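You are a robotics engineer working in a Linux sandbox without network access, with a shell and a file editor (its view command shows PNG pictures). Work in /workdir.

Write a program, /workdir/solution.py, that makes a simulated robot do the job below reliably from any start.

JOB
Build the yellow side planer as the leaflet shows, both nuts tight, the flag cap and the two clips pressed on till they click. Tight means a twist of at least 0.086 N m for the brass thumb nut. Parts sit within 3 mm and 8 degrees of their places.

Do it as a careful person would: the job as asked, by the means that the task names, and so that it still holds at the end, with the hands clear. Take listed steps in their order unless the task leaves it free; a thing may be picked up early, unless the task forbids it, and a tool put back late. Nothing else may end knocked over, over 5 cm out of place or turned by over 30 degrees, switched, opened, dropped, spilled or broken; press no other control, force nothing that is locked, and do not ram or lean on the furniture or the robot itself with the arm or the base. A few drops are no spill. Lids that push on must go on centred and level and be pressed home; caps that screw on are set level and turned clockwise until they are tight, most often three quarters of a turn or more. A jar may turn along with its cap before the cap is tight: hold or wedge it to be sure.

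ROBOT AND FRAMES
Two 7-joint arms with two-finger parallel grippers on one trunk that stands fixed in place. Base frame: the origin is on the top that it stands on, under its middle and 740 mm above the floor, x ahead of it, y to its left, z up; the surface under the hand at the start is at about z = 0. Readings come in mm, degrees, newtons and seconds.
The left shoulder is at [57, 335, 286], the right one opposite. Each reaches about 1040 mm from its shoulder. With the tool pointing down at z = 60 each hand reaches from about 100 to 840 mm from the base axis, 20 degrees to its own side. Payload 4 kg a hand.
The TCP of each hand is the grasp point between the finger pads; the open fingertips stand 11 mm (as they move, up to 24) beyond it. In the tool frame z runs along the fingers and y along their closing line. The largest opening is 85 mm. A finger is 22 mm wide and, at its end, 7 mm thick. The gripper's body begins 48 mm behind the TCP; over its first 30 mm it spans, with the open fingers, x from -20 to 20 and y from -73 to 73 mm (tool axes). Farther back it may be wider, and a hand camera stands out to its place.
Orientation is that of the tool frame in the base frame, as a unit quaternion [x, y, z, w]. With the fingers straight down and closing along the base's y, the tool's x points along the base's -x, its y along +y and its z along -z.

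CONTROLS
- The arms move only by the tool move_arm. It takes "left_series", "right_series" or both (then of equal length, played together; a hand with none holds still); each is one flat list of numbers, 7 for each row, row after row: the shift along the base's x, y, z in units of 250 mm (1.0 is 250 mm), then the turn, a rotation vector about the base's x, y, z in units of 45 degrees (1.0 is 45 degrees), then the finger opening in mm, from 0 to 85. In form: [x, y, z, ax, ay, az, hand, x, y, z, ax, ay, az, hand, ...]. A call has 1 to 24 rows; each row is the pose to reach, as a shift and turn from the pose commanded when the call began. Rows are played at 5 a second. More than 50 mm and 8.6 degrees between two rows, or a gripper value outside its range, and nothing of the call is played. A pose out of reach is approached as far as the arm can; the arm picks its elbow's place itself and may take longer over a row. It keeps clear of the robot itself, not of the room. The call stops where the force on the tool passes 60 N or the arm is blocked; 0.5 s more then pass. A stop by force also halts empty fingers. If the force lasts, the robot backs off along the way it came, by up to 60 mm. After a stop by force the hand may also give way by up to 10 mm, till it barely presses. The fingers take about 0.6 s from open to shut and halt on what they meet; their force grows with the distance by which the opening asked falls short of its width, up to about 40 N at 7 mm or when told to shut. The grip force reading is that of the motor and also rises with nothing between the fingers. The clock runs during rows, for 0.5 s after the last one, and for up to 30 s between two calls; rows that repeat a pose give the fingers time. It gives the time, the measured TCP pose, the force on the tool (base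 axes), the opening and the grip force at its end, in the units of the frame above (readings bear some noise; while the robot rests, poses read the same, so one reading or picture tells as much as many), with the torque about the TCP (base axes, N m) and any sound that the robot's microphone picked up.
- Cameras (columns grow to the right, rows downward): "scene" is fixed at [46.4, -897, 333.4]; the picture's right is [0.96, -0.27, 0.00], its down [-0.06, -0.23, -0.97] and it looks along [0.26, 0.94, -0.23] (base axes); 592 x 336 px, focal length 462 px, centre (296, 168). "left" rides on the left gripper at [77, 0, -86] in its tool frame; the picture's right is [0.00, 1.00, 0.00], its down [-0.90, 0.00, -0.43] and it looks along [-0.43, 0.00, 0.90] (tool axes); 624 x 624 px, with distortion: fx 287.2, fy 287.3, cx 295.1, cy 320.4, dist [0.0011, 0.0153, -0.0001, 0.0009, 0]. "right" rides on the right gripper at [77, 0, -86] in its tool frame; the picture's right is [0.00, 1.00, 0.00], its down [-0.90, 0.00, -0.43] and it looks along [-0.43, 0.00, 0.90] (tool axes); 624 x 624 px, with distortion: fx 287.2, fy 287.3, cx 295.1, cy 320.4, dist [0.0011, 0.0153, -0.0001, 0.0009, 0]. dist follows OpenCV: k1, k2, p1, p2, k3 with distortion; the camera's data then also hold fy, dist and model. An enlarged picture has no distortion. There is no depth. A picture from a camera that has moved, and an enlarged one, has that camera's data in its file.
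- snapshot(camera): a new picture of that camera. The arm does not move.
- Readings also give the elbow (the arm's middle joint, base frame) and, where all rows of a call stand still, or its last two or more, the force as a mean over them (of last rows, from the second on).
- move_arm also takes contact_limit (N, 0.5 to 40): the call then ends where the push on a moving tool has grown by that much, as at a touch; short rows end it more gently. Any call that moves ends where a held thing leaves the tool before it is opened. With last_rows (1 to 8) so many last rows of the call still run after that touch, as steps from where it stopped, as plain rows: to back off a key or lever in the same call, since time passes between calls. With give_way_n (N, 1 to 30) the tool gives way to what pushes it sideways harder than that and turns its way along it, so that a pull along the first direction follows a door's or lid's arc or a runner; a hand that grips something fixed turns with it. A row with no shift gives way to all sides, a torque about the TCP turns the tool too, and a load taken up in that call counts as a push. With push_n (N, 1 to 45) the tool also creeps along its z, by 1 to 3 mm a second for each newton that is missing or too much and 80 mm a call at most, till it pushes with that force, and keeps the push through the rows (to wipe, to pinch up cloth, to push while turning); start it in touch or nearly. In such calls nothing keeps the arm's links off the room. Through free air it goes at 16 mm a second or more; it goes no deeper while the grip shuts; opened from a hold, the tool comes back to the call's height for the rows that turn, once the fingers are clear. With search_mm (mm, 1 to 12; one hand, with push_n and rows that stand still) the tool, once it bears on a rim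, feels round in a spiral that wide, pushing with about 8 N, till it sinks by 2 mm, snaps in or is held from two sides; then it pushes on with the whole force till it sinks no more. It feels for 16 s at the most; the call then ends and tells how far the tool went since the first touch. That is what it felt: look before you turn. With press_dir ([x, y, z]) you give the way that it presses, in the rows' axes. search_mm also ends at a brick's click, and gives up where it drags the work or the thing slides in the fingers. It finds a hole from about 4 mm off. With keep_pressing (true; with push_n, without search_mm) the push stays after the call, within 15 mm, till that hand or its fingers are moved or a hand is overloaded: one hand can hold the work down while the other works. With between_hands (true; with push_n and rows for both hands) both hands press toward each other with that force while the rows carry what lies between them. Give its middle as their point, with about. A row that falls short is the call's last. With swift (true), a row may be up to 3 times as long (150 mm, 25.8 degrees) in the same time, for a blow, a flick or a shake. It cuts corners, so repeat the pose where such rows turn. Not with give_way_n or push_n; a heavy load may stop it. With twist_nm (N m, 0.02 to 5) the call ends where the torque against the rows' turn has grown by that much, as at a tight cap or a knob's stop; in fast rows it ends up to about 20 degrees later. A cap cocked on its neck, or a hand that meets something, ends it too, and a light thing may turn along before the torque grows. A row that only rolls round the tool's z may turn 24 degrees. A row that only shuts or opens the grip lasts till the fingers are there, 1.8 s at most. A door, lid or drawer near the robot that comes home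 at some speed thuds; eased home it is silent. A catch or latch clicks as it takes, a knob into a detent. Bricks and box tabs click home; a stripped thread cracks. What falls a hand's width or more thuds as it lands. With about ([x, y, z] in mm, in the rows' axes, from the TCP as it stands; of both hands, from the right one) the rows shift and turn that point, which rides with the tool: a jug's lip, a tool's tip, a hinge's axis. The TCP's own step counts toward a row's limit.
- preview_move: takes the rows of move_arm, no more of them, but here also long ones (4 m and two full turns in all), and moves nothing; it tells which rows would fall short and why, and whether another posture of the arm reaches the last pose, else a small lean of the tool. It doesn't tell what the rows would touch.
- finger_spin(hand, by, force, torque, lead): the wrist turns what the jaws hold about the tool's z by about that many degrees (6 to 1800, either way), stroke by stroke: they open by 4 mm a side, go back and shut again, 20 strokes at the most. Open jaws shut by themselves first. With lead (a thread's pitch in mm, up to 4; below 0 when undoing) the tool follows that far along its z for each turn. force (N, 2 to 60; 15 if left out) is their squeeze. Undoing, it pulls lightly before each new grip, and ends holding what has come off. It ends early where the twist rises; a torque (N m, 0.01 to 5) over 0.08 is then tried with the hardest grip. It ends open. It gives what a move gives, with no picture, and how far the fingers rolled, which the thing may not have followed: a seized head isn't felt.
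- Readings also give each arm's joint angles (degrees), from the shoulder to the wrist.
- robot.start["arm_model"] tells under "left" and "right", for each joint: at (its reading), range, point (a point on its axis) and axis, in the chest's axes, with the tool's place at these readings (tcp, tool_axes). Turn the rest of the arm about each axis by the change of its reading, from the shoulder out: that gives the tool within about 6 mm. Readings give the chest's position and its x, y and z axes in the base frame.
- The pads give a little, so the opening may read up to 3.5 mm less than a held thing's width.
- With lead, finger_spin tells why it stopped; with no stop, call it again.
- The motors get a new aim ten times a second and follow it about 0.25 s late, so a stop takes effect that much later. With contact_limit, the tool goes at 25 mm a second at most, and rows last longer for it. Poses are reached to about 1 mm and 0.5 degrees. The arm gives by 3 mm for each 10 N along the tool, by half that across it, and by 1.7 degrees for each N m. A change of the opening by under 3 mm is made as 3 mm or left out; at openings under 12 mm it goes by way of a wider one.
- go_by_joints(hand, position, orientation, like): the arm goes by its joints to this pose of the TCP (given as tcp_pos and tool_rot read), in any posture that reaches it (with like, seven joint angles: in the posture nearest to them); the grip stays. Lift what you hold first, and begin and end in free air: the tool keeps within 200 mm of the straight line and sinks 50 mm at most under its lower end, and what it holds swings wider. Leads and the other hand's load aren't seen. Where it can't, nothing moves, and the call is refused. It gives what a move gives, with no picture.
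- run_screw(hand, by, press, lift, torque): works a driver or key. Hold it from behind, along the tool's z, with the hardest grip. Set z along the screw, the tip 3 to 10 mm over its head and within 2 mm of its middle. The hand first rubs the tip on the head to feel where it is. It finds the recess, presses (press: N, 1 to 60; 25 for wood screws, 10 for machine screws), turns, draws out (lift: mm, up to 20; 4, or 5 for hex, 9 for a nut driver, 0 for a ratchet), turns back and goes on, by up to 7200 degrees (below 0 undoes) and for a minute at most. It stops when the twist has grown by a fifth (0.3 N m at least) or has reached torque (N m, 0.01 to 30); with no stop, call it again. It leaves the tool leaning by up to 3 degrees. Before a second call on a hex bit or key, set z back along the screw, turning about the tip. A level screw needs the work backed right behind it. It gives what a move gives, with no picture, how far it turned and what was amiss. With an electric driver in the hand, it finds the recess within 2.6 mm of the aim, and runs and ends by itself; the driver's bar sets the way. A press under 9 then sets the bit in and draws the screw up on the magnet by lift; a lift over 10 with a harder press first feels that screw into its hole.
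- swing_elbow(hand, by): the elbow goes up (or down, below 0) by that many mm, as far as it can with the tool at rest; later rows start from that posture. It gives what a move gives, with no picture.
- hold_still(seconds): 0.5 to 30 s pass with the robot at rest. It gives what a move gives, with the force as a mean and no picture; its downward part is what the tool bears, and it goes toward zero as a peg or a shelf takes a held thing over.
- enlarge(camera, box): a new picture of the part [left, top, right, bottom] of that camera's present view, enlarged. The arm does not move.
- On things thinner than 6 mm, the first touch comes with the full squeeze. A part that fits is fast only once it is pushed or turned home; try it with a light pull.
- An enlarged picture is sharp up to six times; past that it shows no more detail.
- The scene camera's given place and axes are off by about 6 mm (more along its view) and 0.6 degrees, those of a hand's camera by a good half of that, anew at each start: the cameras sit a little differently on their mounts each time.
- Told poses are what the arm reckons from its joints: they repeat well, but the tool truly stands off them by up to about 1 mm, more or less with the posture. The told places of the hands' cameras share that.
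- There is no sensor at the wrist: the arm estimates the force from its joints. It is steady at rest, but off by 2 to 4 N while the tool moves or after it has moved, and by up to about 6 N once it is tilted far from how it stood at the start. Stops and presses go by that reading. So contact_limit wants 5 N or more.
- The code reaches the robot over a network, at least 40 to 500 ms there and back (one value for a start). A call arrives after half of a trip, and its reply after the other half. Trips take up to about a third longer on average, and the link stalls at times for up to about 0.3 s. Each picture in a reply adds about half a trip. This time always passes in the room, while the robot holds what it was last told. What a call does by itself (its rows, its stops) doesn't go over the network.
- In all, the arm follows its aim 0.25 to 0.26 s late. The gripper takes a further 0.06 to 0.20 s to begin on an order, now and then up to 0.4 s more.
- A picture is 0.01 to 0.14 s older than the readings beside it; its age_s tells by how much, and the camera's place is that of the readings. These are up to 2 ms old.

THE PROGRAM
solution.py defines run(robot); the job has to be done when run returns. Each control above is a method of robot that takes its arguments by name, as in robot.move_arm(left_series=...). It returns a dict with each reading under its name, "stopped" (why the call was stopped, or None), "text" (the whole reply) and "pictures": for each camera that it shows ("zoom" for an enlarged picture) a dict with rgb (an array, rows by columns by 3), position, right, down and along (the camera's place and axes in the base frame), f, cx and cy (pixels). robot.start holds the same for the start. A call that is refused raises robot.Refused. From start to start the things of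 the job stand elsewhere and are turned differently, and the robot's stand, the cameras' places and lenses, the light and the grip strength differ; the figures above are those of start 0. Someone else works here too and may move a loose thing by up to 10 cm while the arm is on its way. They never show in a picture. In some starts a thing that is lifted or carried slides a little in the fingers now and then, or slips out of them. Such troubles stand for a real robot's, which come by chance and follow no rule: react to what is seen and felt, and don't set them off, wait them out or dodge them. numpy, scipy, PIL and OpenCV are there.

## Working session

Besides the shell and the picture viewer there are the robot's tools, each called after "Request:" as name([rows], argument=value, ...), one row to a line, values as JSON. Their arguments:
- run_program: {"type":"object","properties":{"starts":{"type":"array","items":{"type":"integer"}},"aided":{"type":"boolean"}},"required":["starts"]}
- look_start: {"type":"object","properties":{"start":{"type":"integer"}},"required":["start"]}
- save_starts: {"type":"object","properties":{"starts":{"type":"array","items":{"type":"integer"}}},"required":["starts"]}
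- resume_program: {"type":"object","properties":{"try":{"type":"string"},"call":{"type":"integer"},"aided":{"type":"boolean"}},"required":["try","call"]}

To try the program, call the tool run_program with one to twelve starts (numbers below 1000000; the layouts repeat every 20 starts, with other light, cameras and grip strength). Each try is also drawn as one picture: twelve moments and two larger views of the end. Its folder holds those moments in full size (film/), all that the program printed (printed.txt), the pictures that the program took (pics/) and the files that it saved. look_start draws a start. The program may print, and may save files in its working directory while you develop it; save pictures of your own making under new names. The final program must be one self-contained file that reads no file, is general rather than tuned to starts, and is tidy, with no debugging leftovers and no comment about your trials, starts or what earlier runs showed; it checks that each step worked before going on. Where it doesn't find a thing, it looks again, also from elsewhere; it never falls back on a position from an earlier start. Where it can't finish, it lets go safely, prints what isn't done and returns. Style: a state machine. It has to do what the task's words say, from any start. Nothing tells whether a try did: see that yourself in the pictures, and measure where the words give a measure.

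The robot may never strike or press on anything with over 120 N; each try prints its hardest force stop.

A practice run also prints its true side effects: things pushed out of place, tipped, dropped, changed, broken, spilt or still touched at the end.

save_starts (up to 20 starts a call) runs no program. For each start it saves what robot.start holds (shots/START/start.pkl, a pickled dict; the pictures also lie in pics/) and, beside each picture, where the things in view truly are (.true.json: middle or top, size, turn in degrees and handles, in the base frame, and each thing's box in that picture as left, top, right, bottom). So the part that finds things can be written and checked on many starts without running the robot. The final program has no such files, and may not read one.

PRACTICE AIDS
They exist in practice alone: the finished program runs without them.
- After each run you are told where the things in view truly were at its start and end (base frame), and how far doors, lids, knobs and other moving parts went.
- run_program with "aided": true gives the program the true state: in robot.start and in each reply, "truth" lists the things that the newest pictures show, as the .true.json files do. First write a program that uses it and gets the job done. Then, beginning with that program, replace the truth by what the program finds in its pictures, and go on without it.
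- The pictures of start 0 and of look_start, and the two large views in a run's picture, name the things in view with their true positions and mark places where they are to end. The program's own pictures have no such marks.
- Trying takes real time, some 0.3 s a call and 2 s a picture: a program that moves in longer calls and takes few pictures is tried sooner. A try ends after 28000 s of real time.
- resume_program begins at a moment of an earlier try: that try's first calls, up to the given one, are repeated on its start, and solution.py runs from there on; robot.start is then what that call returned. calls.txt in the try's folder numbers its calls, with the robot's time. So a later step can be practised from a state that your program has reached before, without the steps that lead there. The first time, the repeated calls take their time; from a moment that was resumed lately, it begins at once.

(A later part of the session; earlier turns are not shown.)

```bash
cd /workdir && cat src/b_parts.py src/f_world.py
```

```text
# ---------------------------------------------------------------- the parts (each with z = 0 at its underside)

OUTLINE = [(-45, -125), (-45, 95), (45, 125), (45, -125)]
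HALF_THICKNESS = 13.0                       # of the hull and of the cover
STUDS = [(13, 30), (13, -108)]              # bow, stern
SLUG_HOLES = [(-31, y) for y in (-90, -40, 10, 60)]
POCKETS = [(-95, 20), (40, 90)]             # their ends along y; both span x from -12 to 38
POCKET_DEPTH = 10.0
PIVOT = (8, -20)
PLATE_THICKNESS = 4.7
BOARD_TOP = 18.0


def flat(points, z):
    return [(x, y, z) for x, y in points]


def rectangle(xs, ys):
    return [(xs[0], ys[0]), (xs[1], ys[0]), (xs[1], ys[1]), (xs[0], ys[1])]


def slab():
    return Solid(flat(OUTLINE, 0) + flat(OUTLINE, HALF_THICKNESS), outlined=False)


def hull_shape():
    top = HALF_THICKNESS
    studs = [lathe([(2.5, top), (2.5, top + 27.8), (1.45, top + 28.8)], x, y, 12, False) for x, y in STUDS]
    pockets = [mark(flat(rectangle((-12, 38), ends), top), trim=1.5) for ends in POCKETS]
    return Shape([slab()] + studs, [mark(flat(OUTLINE, top), trim=6)] + pockets)


def cover_shape():
    top = HALF_THICKNESS
    solids = [slab(), box((-35, -25), (-55, 35), (top - 3, top + 14), 1.5, False),
              lathe([(3, top), (3, top + 17.2), (2.2, top + 18)], *PIVOT, 16, False)]
    solids += [lathe([(2, top), (2, top + 4.5)], 13, y, 12, False) for y in (50, -90)]
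    solids += [box((35, 43), (PIVOT[1] + 2.5 * s, PIVOT[1] + 5.5 * s), (top - 1, top + 8), 0, False) for s in (-1, 1)]
    arrow = mark(flat([(-35.4, 79.9), (-24.8, 79.9), (-30.1, 90.9)], top), spacing=1.2, trim=0.6)
    return Shape(solids, [mark(flat(OUTLINE, top), trim=6), arrow] + [round_mark(x, y, top, 2.9) for x, y in STUDS])


def footed(shape, z):
    """The hull's or the cover's shape with the hull's lower edges, which show wherever a side does."""
    corners = np.array(flat(OUTLINE, z), float)
    feet = [mark([a, b], unit(np.cross(EZ, unit(b - a)) + 0.2 * EZ), 3.0, False, 6) for a, b in zip(corners, np.roll(corners, -1, axis=0))]
    return Shape(shape.solids, [shape.marks] + feet)


def bracket_shape(post, height):
    """A plate with its stud hole at the origin, and a post with a peg on top at y = post."""
    return Shape([box((-9, 9), (-10, post + 9), (0, PLATE_THICKNESS), 0.5),
                  box((-6, 6), (post - 6, post + 6), (1, height), 1.55),
                  lathe([(3, height - 1), (3, height + 8), (1.8, height + 9.2)], 0, post, 16)],
                 [round_mark(0, 0, PLATE_THICKNESS, 2.9), round_mark(0, post - 18, PLATE_THICKNESS, 2.35)])


def foam_shape(length):
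    half = length / 2 - 0.15
    top = flat(rectangle((-24.15, 24.15), (0.25 - half, half - 0.25)), 17.75)
    creases = [mark([a, b], unit((a + b) * (1, 1, 0)) + 0.13 * EZ, 1.5, closed=False, trim=2) for a, b in zip(top, np.roll(top, -1, axis=0))]
    return Shape([box((-24.4, 24.4), (-half, half), (0, 18), 1.6)], creases)


def slug_shape():
    return Shape([lathe([(6.7, 0), (7.45, 1.5), (7.45, 16.5), (6.7, 18)])],
                 [round_mark(0, 0, 18, 6.7), round_mark(0, 0, 0, 6.7, -EZ)])


def nut_shape():
    return Shape([lathe([(8.5, 0), (9.0, 0.6), (9.0, 10.3), (6.9, 12.5)])], [round_mark(0, 0, 0, 3.2, -EZ)])


def cap_shape():
    return Shape([lathe([(6.7, 0), (7.0, 0.3), (7.0, 7.9), (5.5, 10.7), (3.5, 11.5), (1.5, 12.0)])],
                 [round_mark(0, 0, 10.7, 5.5), round_mark(0, 0, 0, 3.2, -EZ)])


def flag_shape():
    return Shape([lathe([(8, 0), (8, 7.6), (7.25, 8.4)]), box((5, 115), (-1.95, 1.95), (0.6, 4.5), 0.7),
                  box((80, 115), (-45, 0), (1.4, 3.4), 0.3)], [round_mark(0, 0, 8.4, 4), round_mark(0, 0, 0, 4, -EZ)])


def clip_shape():
    jaws = [(x * 6.35, y * half, z) for x in (-1, 1) for y in (-1, 1) for half, z in ((6.8, 11.5), (6.8, 24.2), (3.1, 41.2))]
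    return Shape([lathe([(7.0, 0), (7.95, 0.9), (7.95, 11.2)]), Solid(jaws, 0.5)],
                 [np.c_[ring(0, 0, 0, 1.5, 10)[:, [2, 0, 1]] + (7.3 * s, 0, 20.9),
                        np.cross(EX, ring(0, 0, 0, 1, 10)[:, [2, 0, 1]]), np.tile(s * EX, (10, 1))] for s in (-1, 1)])


# ---------------------------------------------------------------- the hand (in the tool's frame)

def fingertip(opening):
    """How far the fingertips stand beyond the TCP."""
    return float(np.sqrt(57.15 ** 2 - (opening / 2 - 5.2) ** 2) - 33.0)


def pad(opening, side):
    tip, a = fingertip(opening), np.radians(np.linspace(0, 90, 7))
    profile = [(s * (5.9 + 5.1 * np.cos(t)), tip - 5.1 + 5.1 * np.sin(t)) for s in (-1, 1) for t in a]
    profile += [(-11, tip - 37.5), (11, tip - 37.5)]
    return Solid([(x, side * (opening / 2 + y), z) for x, z in profile for y in (0, 6.5)])


@functools.lru_cache(None)
def hand_shape(opening):
    """The pads first, then the fingers' backs, their links and the gripper's body."""
    tip, half = fingertip(opening), opening / 2
    solids = [pad(opening, s) for s in (-1, 1)]
    solids += [box((-7.5, 7.5), (s * (half + 6), s * (half + 14)), (tip - 40, tip - 5.5), 0, False) for s in (-1, 1)]
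    for s in (-1, 1):
        knuckle = [(half + 1, tip - 37), (half + 17, tip - 36), (half + 33, tip - 45), (half + 33, tip - 54), (half + 1, tip - 50)]
        outer = [(half + 22, tip - 50), (half + 33, tip - 46), (70, -68), (70, -92), (30, -96)]
        inner = [(half + 2, tip - 42), (half + 14, tip - 42), (20, -80), (6, -80)]
        for outline, depth in ((knuckle, 14), (outer, 14), (inner, 19.5)):
            solids.append(Solid([(x, s * y, z) for x in (-depth, depth) for y, z in outline], outlined=False))
    solids += [box((-20, 20), (-22, 22), (-100, -50), 0, False), lathe([(30, -72), (39, -95), (45, -170)], count=12, outlined=False),
               box((-55, -29), (-18, 18), (-122, -80), 0, False)]
    return Shape(solids)


CAMERA_HOUSINGS = [box((40, 102), (-17, 17), (-118, -80)), box((35, 77), (-47, 47), (-167, -138))]


@functools.lru_cache(None)
def hand_probes(opening):
    """Points on the hand, and the room that each of them needs."""
    solids = hand_shape(opening).solids + CAMERA_HOUSINGS
    grades = [(2.5, 0.8)] * 2 + [(3.0, 1.0)] * 2 + [(5.0, 3.0)] * 7 + [(14.0, 8.0)] * 4
    skins = [solid.skin(spacing) for solid, (spacing, _) in zip(solids, grades)]
    return np.vstack(skins), np.concatenate([np.full(len(skin), room) for skin, (_, room) in zip(skins, grades)])


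# ---------------------------------------------------------------- what stands where

class Pillar(Solid):
    """A solid with all that lies under it: a hand that is clear of it can come straight down."""

    def __init__(self, corners, rounding=0.0):
        corners = np.asarray(corners, float)
        super().__init__(np.vstack([corners, corners * (1, 1, 0) - 60 * EZ]), rounding)
        self.low, self.high = self.corners.min(axis=0) - rounding, self.corners.max(axis=0) + rounding


class Thing:
    def __init__(self, kind, T):
        self.kind = kind
        self.pose = T
        self.pillars = [Pillar(apply(T, solid.corners), solid.rounding) for solid in kind.shape.solids]

    @property
    def middle(self):
        return apply(self.pose, self.kind.shape.middle)

    @property
    def skin(self):
        return apply(self.pose, self.kind.shape.skin())


ROOMY = 4.0     # more spare room than this is not worth having


def spare_room(pillars, points, needs):
    """By how much the tightest of the points has more room than it needs."""
    reach = np.max(needs) + ROOMY
    low, high = points.min(axis=0) - reach, points.max(axis=0) + reach
    spare = min(ROOMY, float((points[:, 2] - needs).min()))
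    for pillar in pillars:
        if (pillar.low < high).all() and (pillar.high > low).all():
            near = np.flatnonzero(points[:, 2] < pillar.high[2] + reach)
            near = near[((points[near] > pillar.low - reach) & (points[near] < pillar.high + reach)).all(axis=1)]
            if len(near):
                spare = min(spare, float((pillar.gap(points[near]) - needs[near]).min()))
    return spare


def hand_room(pillars, tool, opening):
    points, needs = hand_probes(round(opening))
    return spare_room(pillars, apply(tool, points), needs)


BOARD = Shape([box((-120, 180), (-380, 380), (-BOARD_TOP, 0))])         # in the hull's frame, as are the next two
BLOCKS = Shape([box((-58, -46), (-20, 20), (-1, 9)), box((46, 58), (-20, 20), (-1, 9)), box((-20, 20), (-139, -127), (-1, 9)),
                box((-4, 4), (110, 118), (-1, 9)), box((55, 75), (-216, -186), (-1, 8)), box((59, 73), (-309, -301), (-1, 8))])
LEAFLET = Shape([Solid([(x, y, z - BOARD_TOP) for x, z in ((192, 0), (390, 272), (420, 272)) for y in (-270, 260)])])


class World:
    """The board, the hull in its jig, the parts that are on it, and the loose ones."""

    def __init__(self):
        self.board = self.hull = None
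        self.bench = []
        self.clutter = []           # pillars for what is no part of the job
        self.loose = []
        self.seats = {}             # for each step that is done, its part's pose in the hull's frame
        self.built = {}

    def set_board(self, hull):
        """Lays out the board, the jig and the leaflet around the hull's first pose."""
        self.board = hull
        self.bench = [Pillar(apply(hull, solid.corners)) for solid in BOARD.solids + BLOCKS.solids + LEAFLET.solids]
        self.set_hull(hull)

    def set_hull(self, T):
        self.hull = Thing(HULL, T)
        self.built = {step: Thing(step.kind, T @ seat) for step, seat in self.seats.items()}

    def build_in(self, step, T):
        self.seats[step] = inv(self.hull.pose) @ T
        self.built[step] = Thing(step.kind, T)

    def take_out(self, step):
        del self.seats[step], self.built[step]

    @property
    def todo(self):
        return [step for step in STEPS if step not in self.seats]

    def seat(self, step, near=None):
        """Where the step's part is to end; of the turns in which it looks the same, the one nearest to a pose."""
        seats = [self.hull.pose @ step.seat @ turn(EZ, 360 * k / step.kind.symmetry) for k in range(step.kind.symmetry)]
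        return seats[0] if near is None else max(seats, key=lambda T: T[:3, 0] @ near[:3, 0])

    def is_on(self, step, thing):
        """Whether a loose thing has found the step's seat, fastened or not."""
        seat = self.seat(step, thing.pose)
        gap = step_between(seat, thing.pose)
        return bool(thing.kind is step.kind and np.hypot(*gap[:2]) < 3 and np.linalg.norm(gap[3:]) < 9
                    and -3 < thing.kind.height(thing.pose, seat) < step.leeway)

    @contextlib.contextmanager
    def supposing(self, thing, moved):
        """The world as it would be with a loose thing moved."""
        loose = self.loose
        self.loose = [moved if t is thing else t for t in loose]
        try:
            yield
        finally:
            self.loose = loose

    def things(self, without=None):
        return [thing for thing in [self.hull, *self.built.values(), *self.loose] if thing not in (without, None)]

    def screens(self, without=None):
        """The things as they hide others, lowered a little so that they leave what stands on them in view."""
        board = [] if self.board is None else [(BOARD, self.board)]
        return [(shape, raised(T, -1.2)) for shape, T in board + [(t.kind.shape, t.pose) for t in self.things(without)]]

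    def pillars(self, without=None):
        return self.bench + self.clutter + [p for thing in self.things(without) for p in thing.pillars]


class Relief:
    """The heights of all that a part can lie on, in cells of a millimetre, with some play at each edge."""

    CORNER = np.array([0, -700])
    SIZE = np.array([750, 1400])

    def __init__(self, world=None, without=None):
        heights = np.full(self.SIZE[::-1], 0 if world else BOARD_TOP, np.float32)
        tops = []
        if world:
            bearers = world.bench[:-1] + [p for t in world.things(without) for p in t.pillars]
            tops = [(p.high[2], p.high[2], p.corners) for p in bearers]
            hollows = [flat(rectangle((-12, 38), ends), 0) for ends in POCKETS] + [ring(x, y, 0, 9) for x, y in SLUG_HOLES]
            rim, floor = world.hull.pillars[0].high[2] + 0.1, world.hull.pose[2, 3] + POCKET_FLOOR
            tops += [(rim, floor, apply(world.hull.pose, hollow)) for hollow in hollows]
        for _, height, corners in sorted(tops, key=lambda top: top[0]):
            outline = cv2.convexHull(np.round((corners[:, :2] - self.CORNER) * 8).astype(np.int32))
            cv2.fillConvexPoly(heights, outline, float(height), shift=3)
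        play = cv2.getStructuringElement(cv2.MORPH_ELLIPSE, (5, 5))
        self.low, self.high = cv2.erode(heights, play), cv2.dilate(heights, play)

    def under(self, points, level):
        """The heights under the points; close to an edge, whichever is nearest to the level."""
        cells = np.clip(np.round(points[..., :2] - self.CORNER).astype(int), 0, self.SIZE - 1)
        return np.clip(level, self.low[cells[..., 1], cells[..., 0]], self.high[cells[..., 1], cells[..., 0]])

    def levels(self, point, radius):
        """The heights that take up some room around a point."""
        around = np.vstack([ring(*point, radius * share) for share in (0.1, 0.4, 0.7, 1.0)])
        heights, counts = np.unique(np.round(self.under(around, 0.0)), return_counts=True)
        return heights[np.argsort(-counts)[:3]]

    def settle(self, kind, T, level):
        """The pose in which a part comes to rest if it sinks and tips, its weight staying over the same spot."""
        centre = apply(T, kind.balance)
        skin = apply(T, kind.shape.skin(max(2.5, kind.shape.size / 40))) - centre
        rot = np.eye(3)
        for step in (8, 8, 8, 8, 4, 4, 2, 1, 0.5):
            tries = np.array([rot] + [rotation(axis) @ rot for axis in ring(0, 0, 0, step, 8)])
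            points = skin @ tries.transpose(0, 2, 1)
            heights = (self.under(points + centre, level) - points[..., 2]).max(axis=1)
            best = np.argmin(heights + 0.012 * step * (np.arange(9) > 0))
            rot = tries[best]
        return pose(rot, np.r_[centre[:2], heights[best]]) @ shift(*-centre) @ T
```

```bash
cd /workdir && cat src/g_plan.py
```

```text
# ---------------------------------------------------------------- planning a pick and its place

LOOK_HEIGHT = 110.0         # how far the arm has to be free to rise over a grip
TRAVEL_HEIGHT = 215.0       # of an empty hand
LIFT = 25.0                 # how far a part is lifted before it is looked at
HOVER = 15.0                # how far above its first touch a part arrives
STROKE = 30.0               # how far the hand rolls to either side as it turns a nut
WALLS = (730.0, 570.0)      # x and y that the arms stay short of
BONE = 48.0                 # the arms' radius
MAST = np.r_[[(0, 0, 25, 58), (35, 0, 100, 45), (-35, 0, 100, 50)], np.linspace((-5, 0, 120, 32), (-190, 0, 760, 32), 17)]
OWN_COLUMN = np.array([(0, 0, z, 49) for z in range(0, 201, 25)] + [(0, 0, 245, 60), (0, 0, 285, 66)], float)
OTHER_COLUMN = np.array([(0, 0, z, 56) for z in range(0, 201, 25)] + [(0, 0, 245, 72), (0, 0, 285, 82)], float)


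@dataclass(eq=False)
class Goal:
    """Where a part is to be set."""
    pose: np.ndarray
    step: Step = None           # None for a stopover
    cost: float = 0.0

    @property
    def engages(self):
        return self.step.kind.engages if self.step else 0.0

    @property
    def stroke(self):
        return STROKE if self.step and self.step.way == "screw" else 0.0

    def suits(self, grip):
        """Whether a part in that grip can be set here, for all that the tool's lean tells."""
        place = self.pose @ grip.tool
        centred = not self.stroke or np.hypot(*grip.tool[:2, 3]) < 2
        return centred and lean(place) <= (self.step.kind.steepest if self.step else 55) and abs(place[2, 1]) < 0.05


@dataclass(eq=False)
class Plan:
    arm: Arm
    thing: Thing
    grip: Grip
    goal: Goal
    opening: float              # of the fingers as they come down
    joints: np.ndarray          # at the grip
    cost: float


def lean(tool):
    return float(np.degrees(np.arccos(np.clip(-tool[2, 2], -1, 1))))


def parked(arm):
    """Joint angles that keep an arm high and out of the other one's way."""
    return arm.chain.signs * (20 if arm.chain.shoulder[1] > 0 else -50, -8, 0, 75, 0, 100, 0)


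class Planner:
    """Finds grips and ways. With slack it keeps smaller margins: a part never sits in the fingers quite as planned."""

    def __init__(self, world, arms, slack=0):
        self.world = world
        self.arms = arms
        self.slack = slack
        self.balls = {}             # for each arm, the rest of the robot
        for arm, other in (arms, arms[::-1]):
            columns = [column + np.r_[a.chain.shoulder[:2], 0, 0] for a, column in ((arm, OWN_COLUMN), (other, OTHER_COLUMN))]
            bones = other.chain.bones(parked(other))
            hand = apply(other.chain.forward(parked(other))[0], [(0, 0, -110), (0, 0, -30)])
            self.balls[arm] = np.vstack([MAST, *columns, np.c_[bones, np.full(len(bones), BONE)], np.c_[hand, (105, 80)]])

    def leeway(self, arm, joints):
        """By how much the arm and its hand keep farther from the robot and the walls than they have to."""
        bones, balls = arm.chain.bones(joints), self.balls[arm]
        hand = apply(arm.chain.forward(joints)[0], hand_probes(40)[0][::12])
        with_upper_arm = np.r_[balls, np.c_[bones[:5], np.full(5, BONE)]]
        return min((cdist(bones[3:], balls[:, :3]) - balls[:, 3]).min() - BONE - 10,
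                   (cdist(hand, with_upper_arm[:, :3]) - with_upper_arm[:, 3]).min() - 10,
                   (WALLS - bones[:, :2]).min() - BONE, (WALLS - hand[:, :2]).min())

    def fits(self, arm, joints, pillars):
        """Whether the arm keeps clear of the robot and the room."""
        bones, give = arm.chain.bones(joints)[3:], 6 * self.slack
        return self.leeway(arm, joints) > -give and spare_room(pillars, bones, np.full(len(bones), BONE + 10 - give)) >= 0

    def postures(self, arm, tool, pillars):
        """The joints, the easiest first, with which the arm reaches a pose and fits there."""
        for _, rough in arm.chain.postures(tool):
            joints = arm.chain.follow(rough, tool, 4)
            if arm.chain.strain(joints) < np.inf and self.fits(arm, joints, pillars):
                yield joints

    def glide(self, arm, joints, poses, pillars):
        """The joints after rows through the poses, or None if the arm would not get through."""
        for k, goal in enumerate(poses):
            before, joints = joints, arm.chain.follow(joints, goal)
            if np.abs(joints - before).max() > 22 + 4 * self.slack or arm.chain.spare(joints).min() < 3.5 - 2 * self.slack:
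                return None
            if (len(poses) - 1 - k) % 2 == 0 and not self.fits(arm, joints, pillars):
                return None
        return joints

    def above(self, arm, joints, tool):
        """The pose and joints to which the arm can rise straight up, to the height at which it travels."""
        pillars = self.world.pillars()
        for higher in line(tool, raised(tool, TRAVEL_HEIGHT - tool[2, 3]), 20, 5) if tool[2, 3] < TRAVEL_HEIGHT - 5 else ():
            next_joints = self.glide(arm, joints, [higher], pillars)
            if next_joints is None:
                break
            tool, joints = higher, next_joints
        return tool, joints

    def passable(self, arm, joints, end):
        """Whether an arm with an empty hand can go straight from some joint angles to others."""
        pillars = self.world.pillars()
        return all(self.fits(arm, between, pillars) and hand_room(pillars, raised(arm.chain.forward(between)[0], -15), 60) >= 0
                   for between in np.linspace(joints, end, int(np.abs(end - joints).max() / 6) + 3)[1:-1])

    def route(self, arm, joints, start, goal, pillars, load):
        """A low way up from the start, across, and down to the goal: its poses and the last joints, or None."""
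        points = np.vstack([hand_probes(30)[0][::5], load])
        needs = np.full(len(points), 12.0)
        for height in max(start[2, 3], goal[2, 3]) + np.arange(0, 180, 20):
            first, last = (raised(T, height - T[2, 3]) for T in (start, goal))
            if min(spare_room(pillars, apply(T, points), needs) for T in (first, last)) < 0:
                continue
            up = line(start, first, 25, 5)
            lifted = self.glide(arm, joints, up, pillars)
            if lifted is None:
                return None
            ends = sorted(arm.chain.postures(last), key=lambda entry: entry[0] + np.linalg.norm(entry[1] - lifted) / 60)
            ways = [self.sweep(arm.chain, lifted, end, first, last) for _, end in ends[:2]] + [line(first, last, 25, 5)]
            too_low = False
            for across in ways:
                if any(spare_room(pillars, apply(T, points), needs) < 0 for T in across):
                    too_low = True
                    continue
                rest = across + line(last, goal, 25, 5)
                arrived = self.glide(arm, lifted, rest, pillars)
                if arrived is not None:
                    return up + rest, arrived
            if not too_low:
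                return None
        return None

    @staticmethod
    def sweep(chain, joints, end, first, last):
        """Level poses from first to last, near the way that the joints would take the tool."""
        count = int(np.abs(end - joints).max() / 3) + 1
        poses = [chain.forward(joints + (end - joints) * k / count)[0] for k in range(count + 1)]
        slips = step_between(poses[0], first), step_between(poses[-1], last)
        kept = [first]
        for k, T in enumerate(poses[1:], 1):
            T = nudged(T, slips[0] * (1 - k / count) + slips[1] * k / count)
            T[2, 3] = last[2, 3]
            if k == count or np.linalg.norm(step_between(kept[-1], T) / (25, 25, 25, 5, 5, 5)) > 0.55:
                kept += line(kept[-1], T, 30, 6)
        return kept[1:]

    def pick_cost(self, thing, grip):
        """What speaks against taking the thing so, and the opening to come down with."""
        tool = thing.pose @ grip.taking
        others = self.world.pillars(without=thing)
        shut = hand_room(others, tool, grip.width)
        best = (np.inf, 0.0)
        for gap in (6.0, 4.0, 9.0, 2.5, 12.0) if shut >= 0 else ():
            opening = grip.width + 2 * gap
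            spare = min(shut + 2, hand_room(others, tool, opening) + 1, hand_room(thing.pillars, tool, opening) + 1.5)
            if spare >= 2:
                best = min(best, (max(0.0, 4.5 - spare) * 0.3 + abs(gap - 6) * 0.05, opening))
            if best[0] < 0.2:
                break
        return best

    def place_cost(self, thing, grip, goal):
        """What speaks against setting the thing down so, and how far above the goal it has to be let go."""
        others = self.world.pillars(without=thing)
        for early in np.arange(0, (thing.kind.drops if goal.step else 5) + 0.5):
            tool = raised(goal.pose @ grip.tool, early)
            spare = min(hand_room(others, tool @ turn(EZ, roll), grip.width + gap)
                        for gap in (0, 8) for roll in np.arange(-goal.stroke, goal.stroke + 1, 15))
            if spare >= 0:
                return 0.2 * early + 0.1 * max(0.0, 2 - spare), early
        return (2.0, early) if spare >= -0.8 * self.slack else (np.inf, 0.0)

    def carriage(self, arm, joints, start, thing, grip, goal):
        """The poses that carry a held thing from the start to over its goal, or None if it could not be set there."""
        place, pillars = goal.pose @ grip.tool, self.world.pillars(without=thing)
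        hover = raised(place, goal.engages + HOVER)
        way = self.route(arm, joints, start, hover, pillars, apply(inv(grip.tool), thing.kind.shape.skin(6.0)))
        end = way and self.glide(arm, way[1], line(hover, place, 25, 5), pillars)
        return way[0] if end is not None and abs(end[6]) + goal.stroke < 168 + 4 * self.slack else None

    def seats(self, step):
        return [Goal(self.world.seat(step) @ turn(EZ, 360 * k / step.kind.symmetry), step) for k in range(step.kind.symmetry)]

    def free_spots(self, thing, count=3):
        """Places on the board with much room around them, for the thing to be set down and taken anew."""
        pillars = [p for p in self.world.pillars(without=thing) if p.high[2] > BOARD_TOP + 2]
        grid = apply(self.world.board, [(x, y, 3) for x in range(-75, 136, 15) for y in range(-315, 316, 15)])
        room = np.min([p.gap(grid) for p in pillars], axis=0)
        size = thing.kind.shape.size / 2
        bases = cdist(grid[:, :2], [arm.chain.shoulder[:2] for arm in self.arms]).min(axis=1)
        worth = np.minimum(room - size, 55) - np.abs(bases - 400) / 6
        spots = []
        for k in np.argsort(-worth):
            if len(spots) < count and room[k] > size + 8 and all(np.linalg.norm(grid[k] - s) > 80 for s in spots):
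                spots.append(grid[k])
        return spots

    def stopovers(self, thing, rests):
        """Goals at which the thing lies on a free spot in one of those rests."""
        shape, goals = thing.kind.shape, []
        for (rank, spot), (order, rest), yaw in itertools.product(enumerate(self.free_spots(thing)), enumerate(rests), range(0, 360, 30)):
            T = shift(*spot) @ turn(EZ, yaw) @ rest @ shift(*-shape.middle)
            goals.append(Goal(raised(T, BOARD_TOP - shape.lowest(T)), cost=0.3 * rank + 0.5 * order))
        return goals

    def goals_for(self, plan, grip):
        """The goals to try for a thing that is held so: the planned one, like ones, then any stopover."""
        thing, planned = plan.thing, plan.goal
        like = self.seats(planned.step) if planned.step else []
        like.sort(key=lambda goal: -goal.pose[:3, 0] @ planned.pose[:3, 0])
        aside = self.stopovers(thing, thing.kind.rests) + [Goal(thing.pose)]
        aside.sort(key=lambda goal: goal.cost + np.linalg.norm(step_between(planned.pose, goal.pose)[3:]) / 30)
        for goal in [planned] + like[1:] + aside:
            if lean(goal.pose @ grip.tool) < 68 and self.place_cost(thing, grip, goal)[0] < np.inf:
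                yield goal

    def choose(self, things, step, barred):
        """The plan for one of some like things. One that has fallen on the hull goes first."""
        hull = self.world.hull.pillars[0]
        fallen = [thing for thing in things if hull.gap(thing.middle[None] * (1, 1, 0))[0] < 0]
        for group in (fallen, things):
            direct = [Search(self, thing, self.seats(step), barred).run() for thing in group] if len(group) > 1 else []
            plan = min(filter(None, direct), key=lambda plan: plan.cost, default=None)
            plan = plan or next(filter(None, (self.plan(thing, step, barred) for thing in group)), None)
            if plan:
                return plan
        return None

    def plan(self, thing, step, barred):
        """How to take the thing to its seat or else, in that order of choice, to where it can be taken on from, or be turned further."""
        seats, rests = self.seats(step), thing.kind.rests

        @functools.cache
        def leads_on(goal):
            moved = Thing(thing.kind, goal.pose)
            with self.world.supposing(thing, moved):
                return Search(self, moved, seats, dearest=6.0).run() is not None

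        direct = Search(self, thing, seats, barred).run()
        if direct and direct.cost < 4:
            return direct
        onward = self.stopovers(thing, [rest for rest in rests if thing.kind.symmetry != ROUND or rest is UPRIGHT])
        further = self.stopovers(thing, [rest for rest in rests if rest[2, 2] > thing.pose[2, 2] - 0.5])
        searches = [Search(self, thing, onward, barred, accepts=leads_on), Search(self, thing, onward, barred, True, leads_on),
                    Search(self, thing, [goal for goal in further if goal.pose[2, 2] > thing.pose[2, 2] + 0.5], barred),
                    Search(self, thing, further, barred, True)]
        return direct or next(filter(None, map(Search.run, searches)), None)


class Search:
    """Finds the cheapest way to take a thing and set it at one of some goals. The dear checks come last.

    `barred` lists arms with tool poses at which a pick has failed.
    """

    def __init__(self, planner, thing, goals, barred=(), cramped=False, accepts=lambda goal: True, dearest=14.0):
        self.planner, self.thing, self.goals, self.barred = planner, thing, goals, barred
        self.cramped, self.accepts, self.dearest = cramped, accepts, dearest
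        self.pillars = planner.world.pillars(without=thing)
        self.queue, self.order = [], itertools.count()
        self.known, self.failures = {}, collections.Counter()

    def push(self, cost, stage, *arguments):
        if cost < self.dearest:
            heapq.heappush(self.queue, (cost, next(self.order), stage, arguments))

    def recall(self, what, tool, find):
        key = what, np.round(tool[:3] * (50, 50, 50, 2)).astype(int).tobytes()
            self.known[key] = find()

    def strain(self, arm, tool):
        return self.recall(arm, tool, lambda: min([entry[0] for entry in arm.chain.postures(tool)], default=np.inf))

    def run(self):
        for grip in self.thing.kind.grips(self.thing.pose, self.cramped) if self.goals else ():
            pick = self.thing.pose @ grip.taking
            if any(goal.suits(grip) for goal in self.goals[::1 if len(self.goals) < 30 else 12]):
                for arm in self.planner.arms:
                    self.push(grip.cost + (lean(pick) / 35) ** 2 + 4 * abs(pick[2, 1]), self.reach_pick, arm, grip, pick)
        while self.queue and self.failures.total() < 200:
            cost, _, stage, arguments = heapq.heappop(self.queue)
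            plan = stage(cost, *arguments)
            if plan:
                return plan
        return None

    def reach_pick(self, cost, arm, grip, pick):
        if not any(arm is other and np.linalg.norm(step_between(pick, T)) < 12 for other, T in self.barred):
            far = max(0.0, np.linalg.norm(pick[:2, 3] - arm.chain.shoulder[:2]) - 480) / 200
            self.push(cost + self.strain(arm, pick) + far, self.clear_pick, arm, grip, pick)

    def clear_pick(self, cost, arm, grip, pick):
        extra, opening = self.recall("pick", pick, lambda: self.planner.pick_cost(self.thing, grip))
        self.push(cost + extra, self.stand_at_pick, arm, grip, pick, opening)

    def stand_at_pick(self, cost, arm, grip, pick, opening):
        up = line(pick, raised(pick, LOOK_HEIGHT), 25, 5)
        ways = ((joints, self.planner.glide(arm, joints, up, self.pillars)) for joints in self.planner.postures(arm, pick, self.pillars))
        for rank, (joints, risen) in enumerate(itertools.islice((way for way in ways if way[1] is not None), 2)):
            tight = max(0.0, 20 - min(self.planner.leeway(arm, joints), self.planner.leeway(arm, risen))) / 8
            for goal in self.goals:
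                if goal.suits(grip):
                    turned = np.linalg.norm(step_between(self.thing.pose, goal.pose)[3:])
                    extra = 0.5 * rank + tight + goal.cost + (lean(goal.pose @ grip.tool) / 50) ** 2 + turned / 400
                    self.push(cost + extra, self.clear_place, Plan(arm, self.thing, grip, goal, opening, joints, cost))

    def clear_place(self, cost, plan):
        place = plan.goal.pose @ plan.grip.tool
        if self.strain(plan.arm, place) < np.inf:
            extra = self.recall("place", place, lambda: self.planner.place_cost(self.thing, plan.grip, plan.goal)[0])
            self.push(cost + self.strain(plan.arm, place) + extra, self.confirm, plan)

    def confirm(self, cost, plan):
        arm, grip, goal = plan.arm, plan.grip, plan.goal
        marks = (arm, grip), (arm, goal, round(yaw_of(goal.pose @ grip.tool @ UPSIDE_DOWN) / 30))
        if max(self.failures[mark] for mark in marks) >= 3 or not self.accepts(goal):
            return None
        pick = self.thing.pose @ grip.taking
        joints = arm.chain.follow(plan.joints, raised(pick, LIFT), 3)
        if self.planner.carriage(arm, joints, raised(pick, LIFT), self.thing, grip, goal) is None:
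            self.failures.update(marks)
            return None
        plan.cost = cost
        return plan
```

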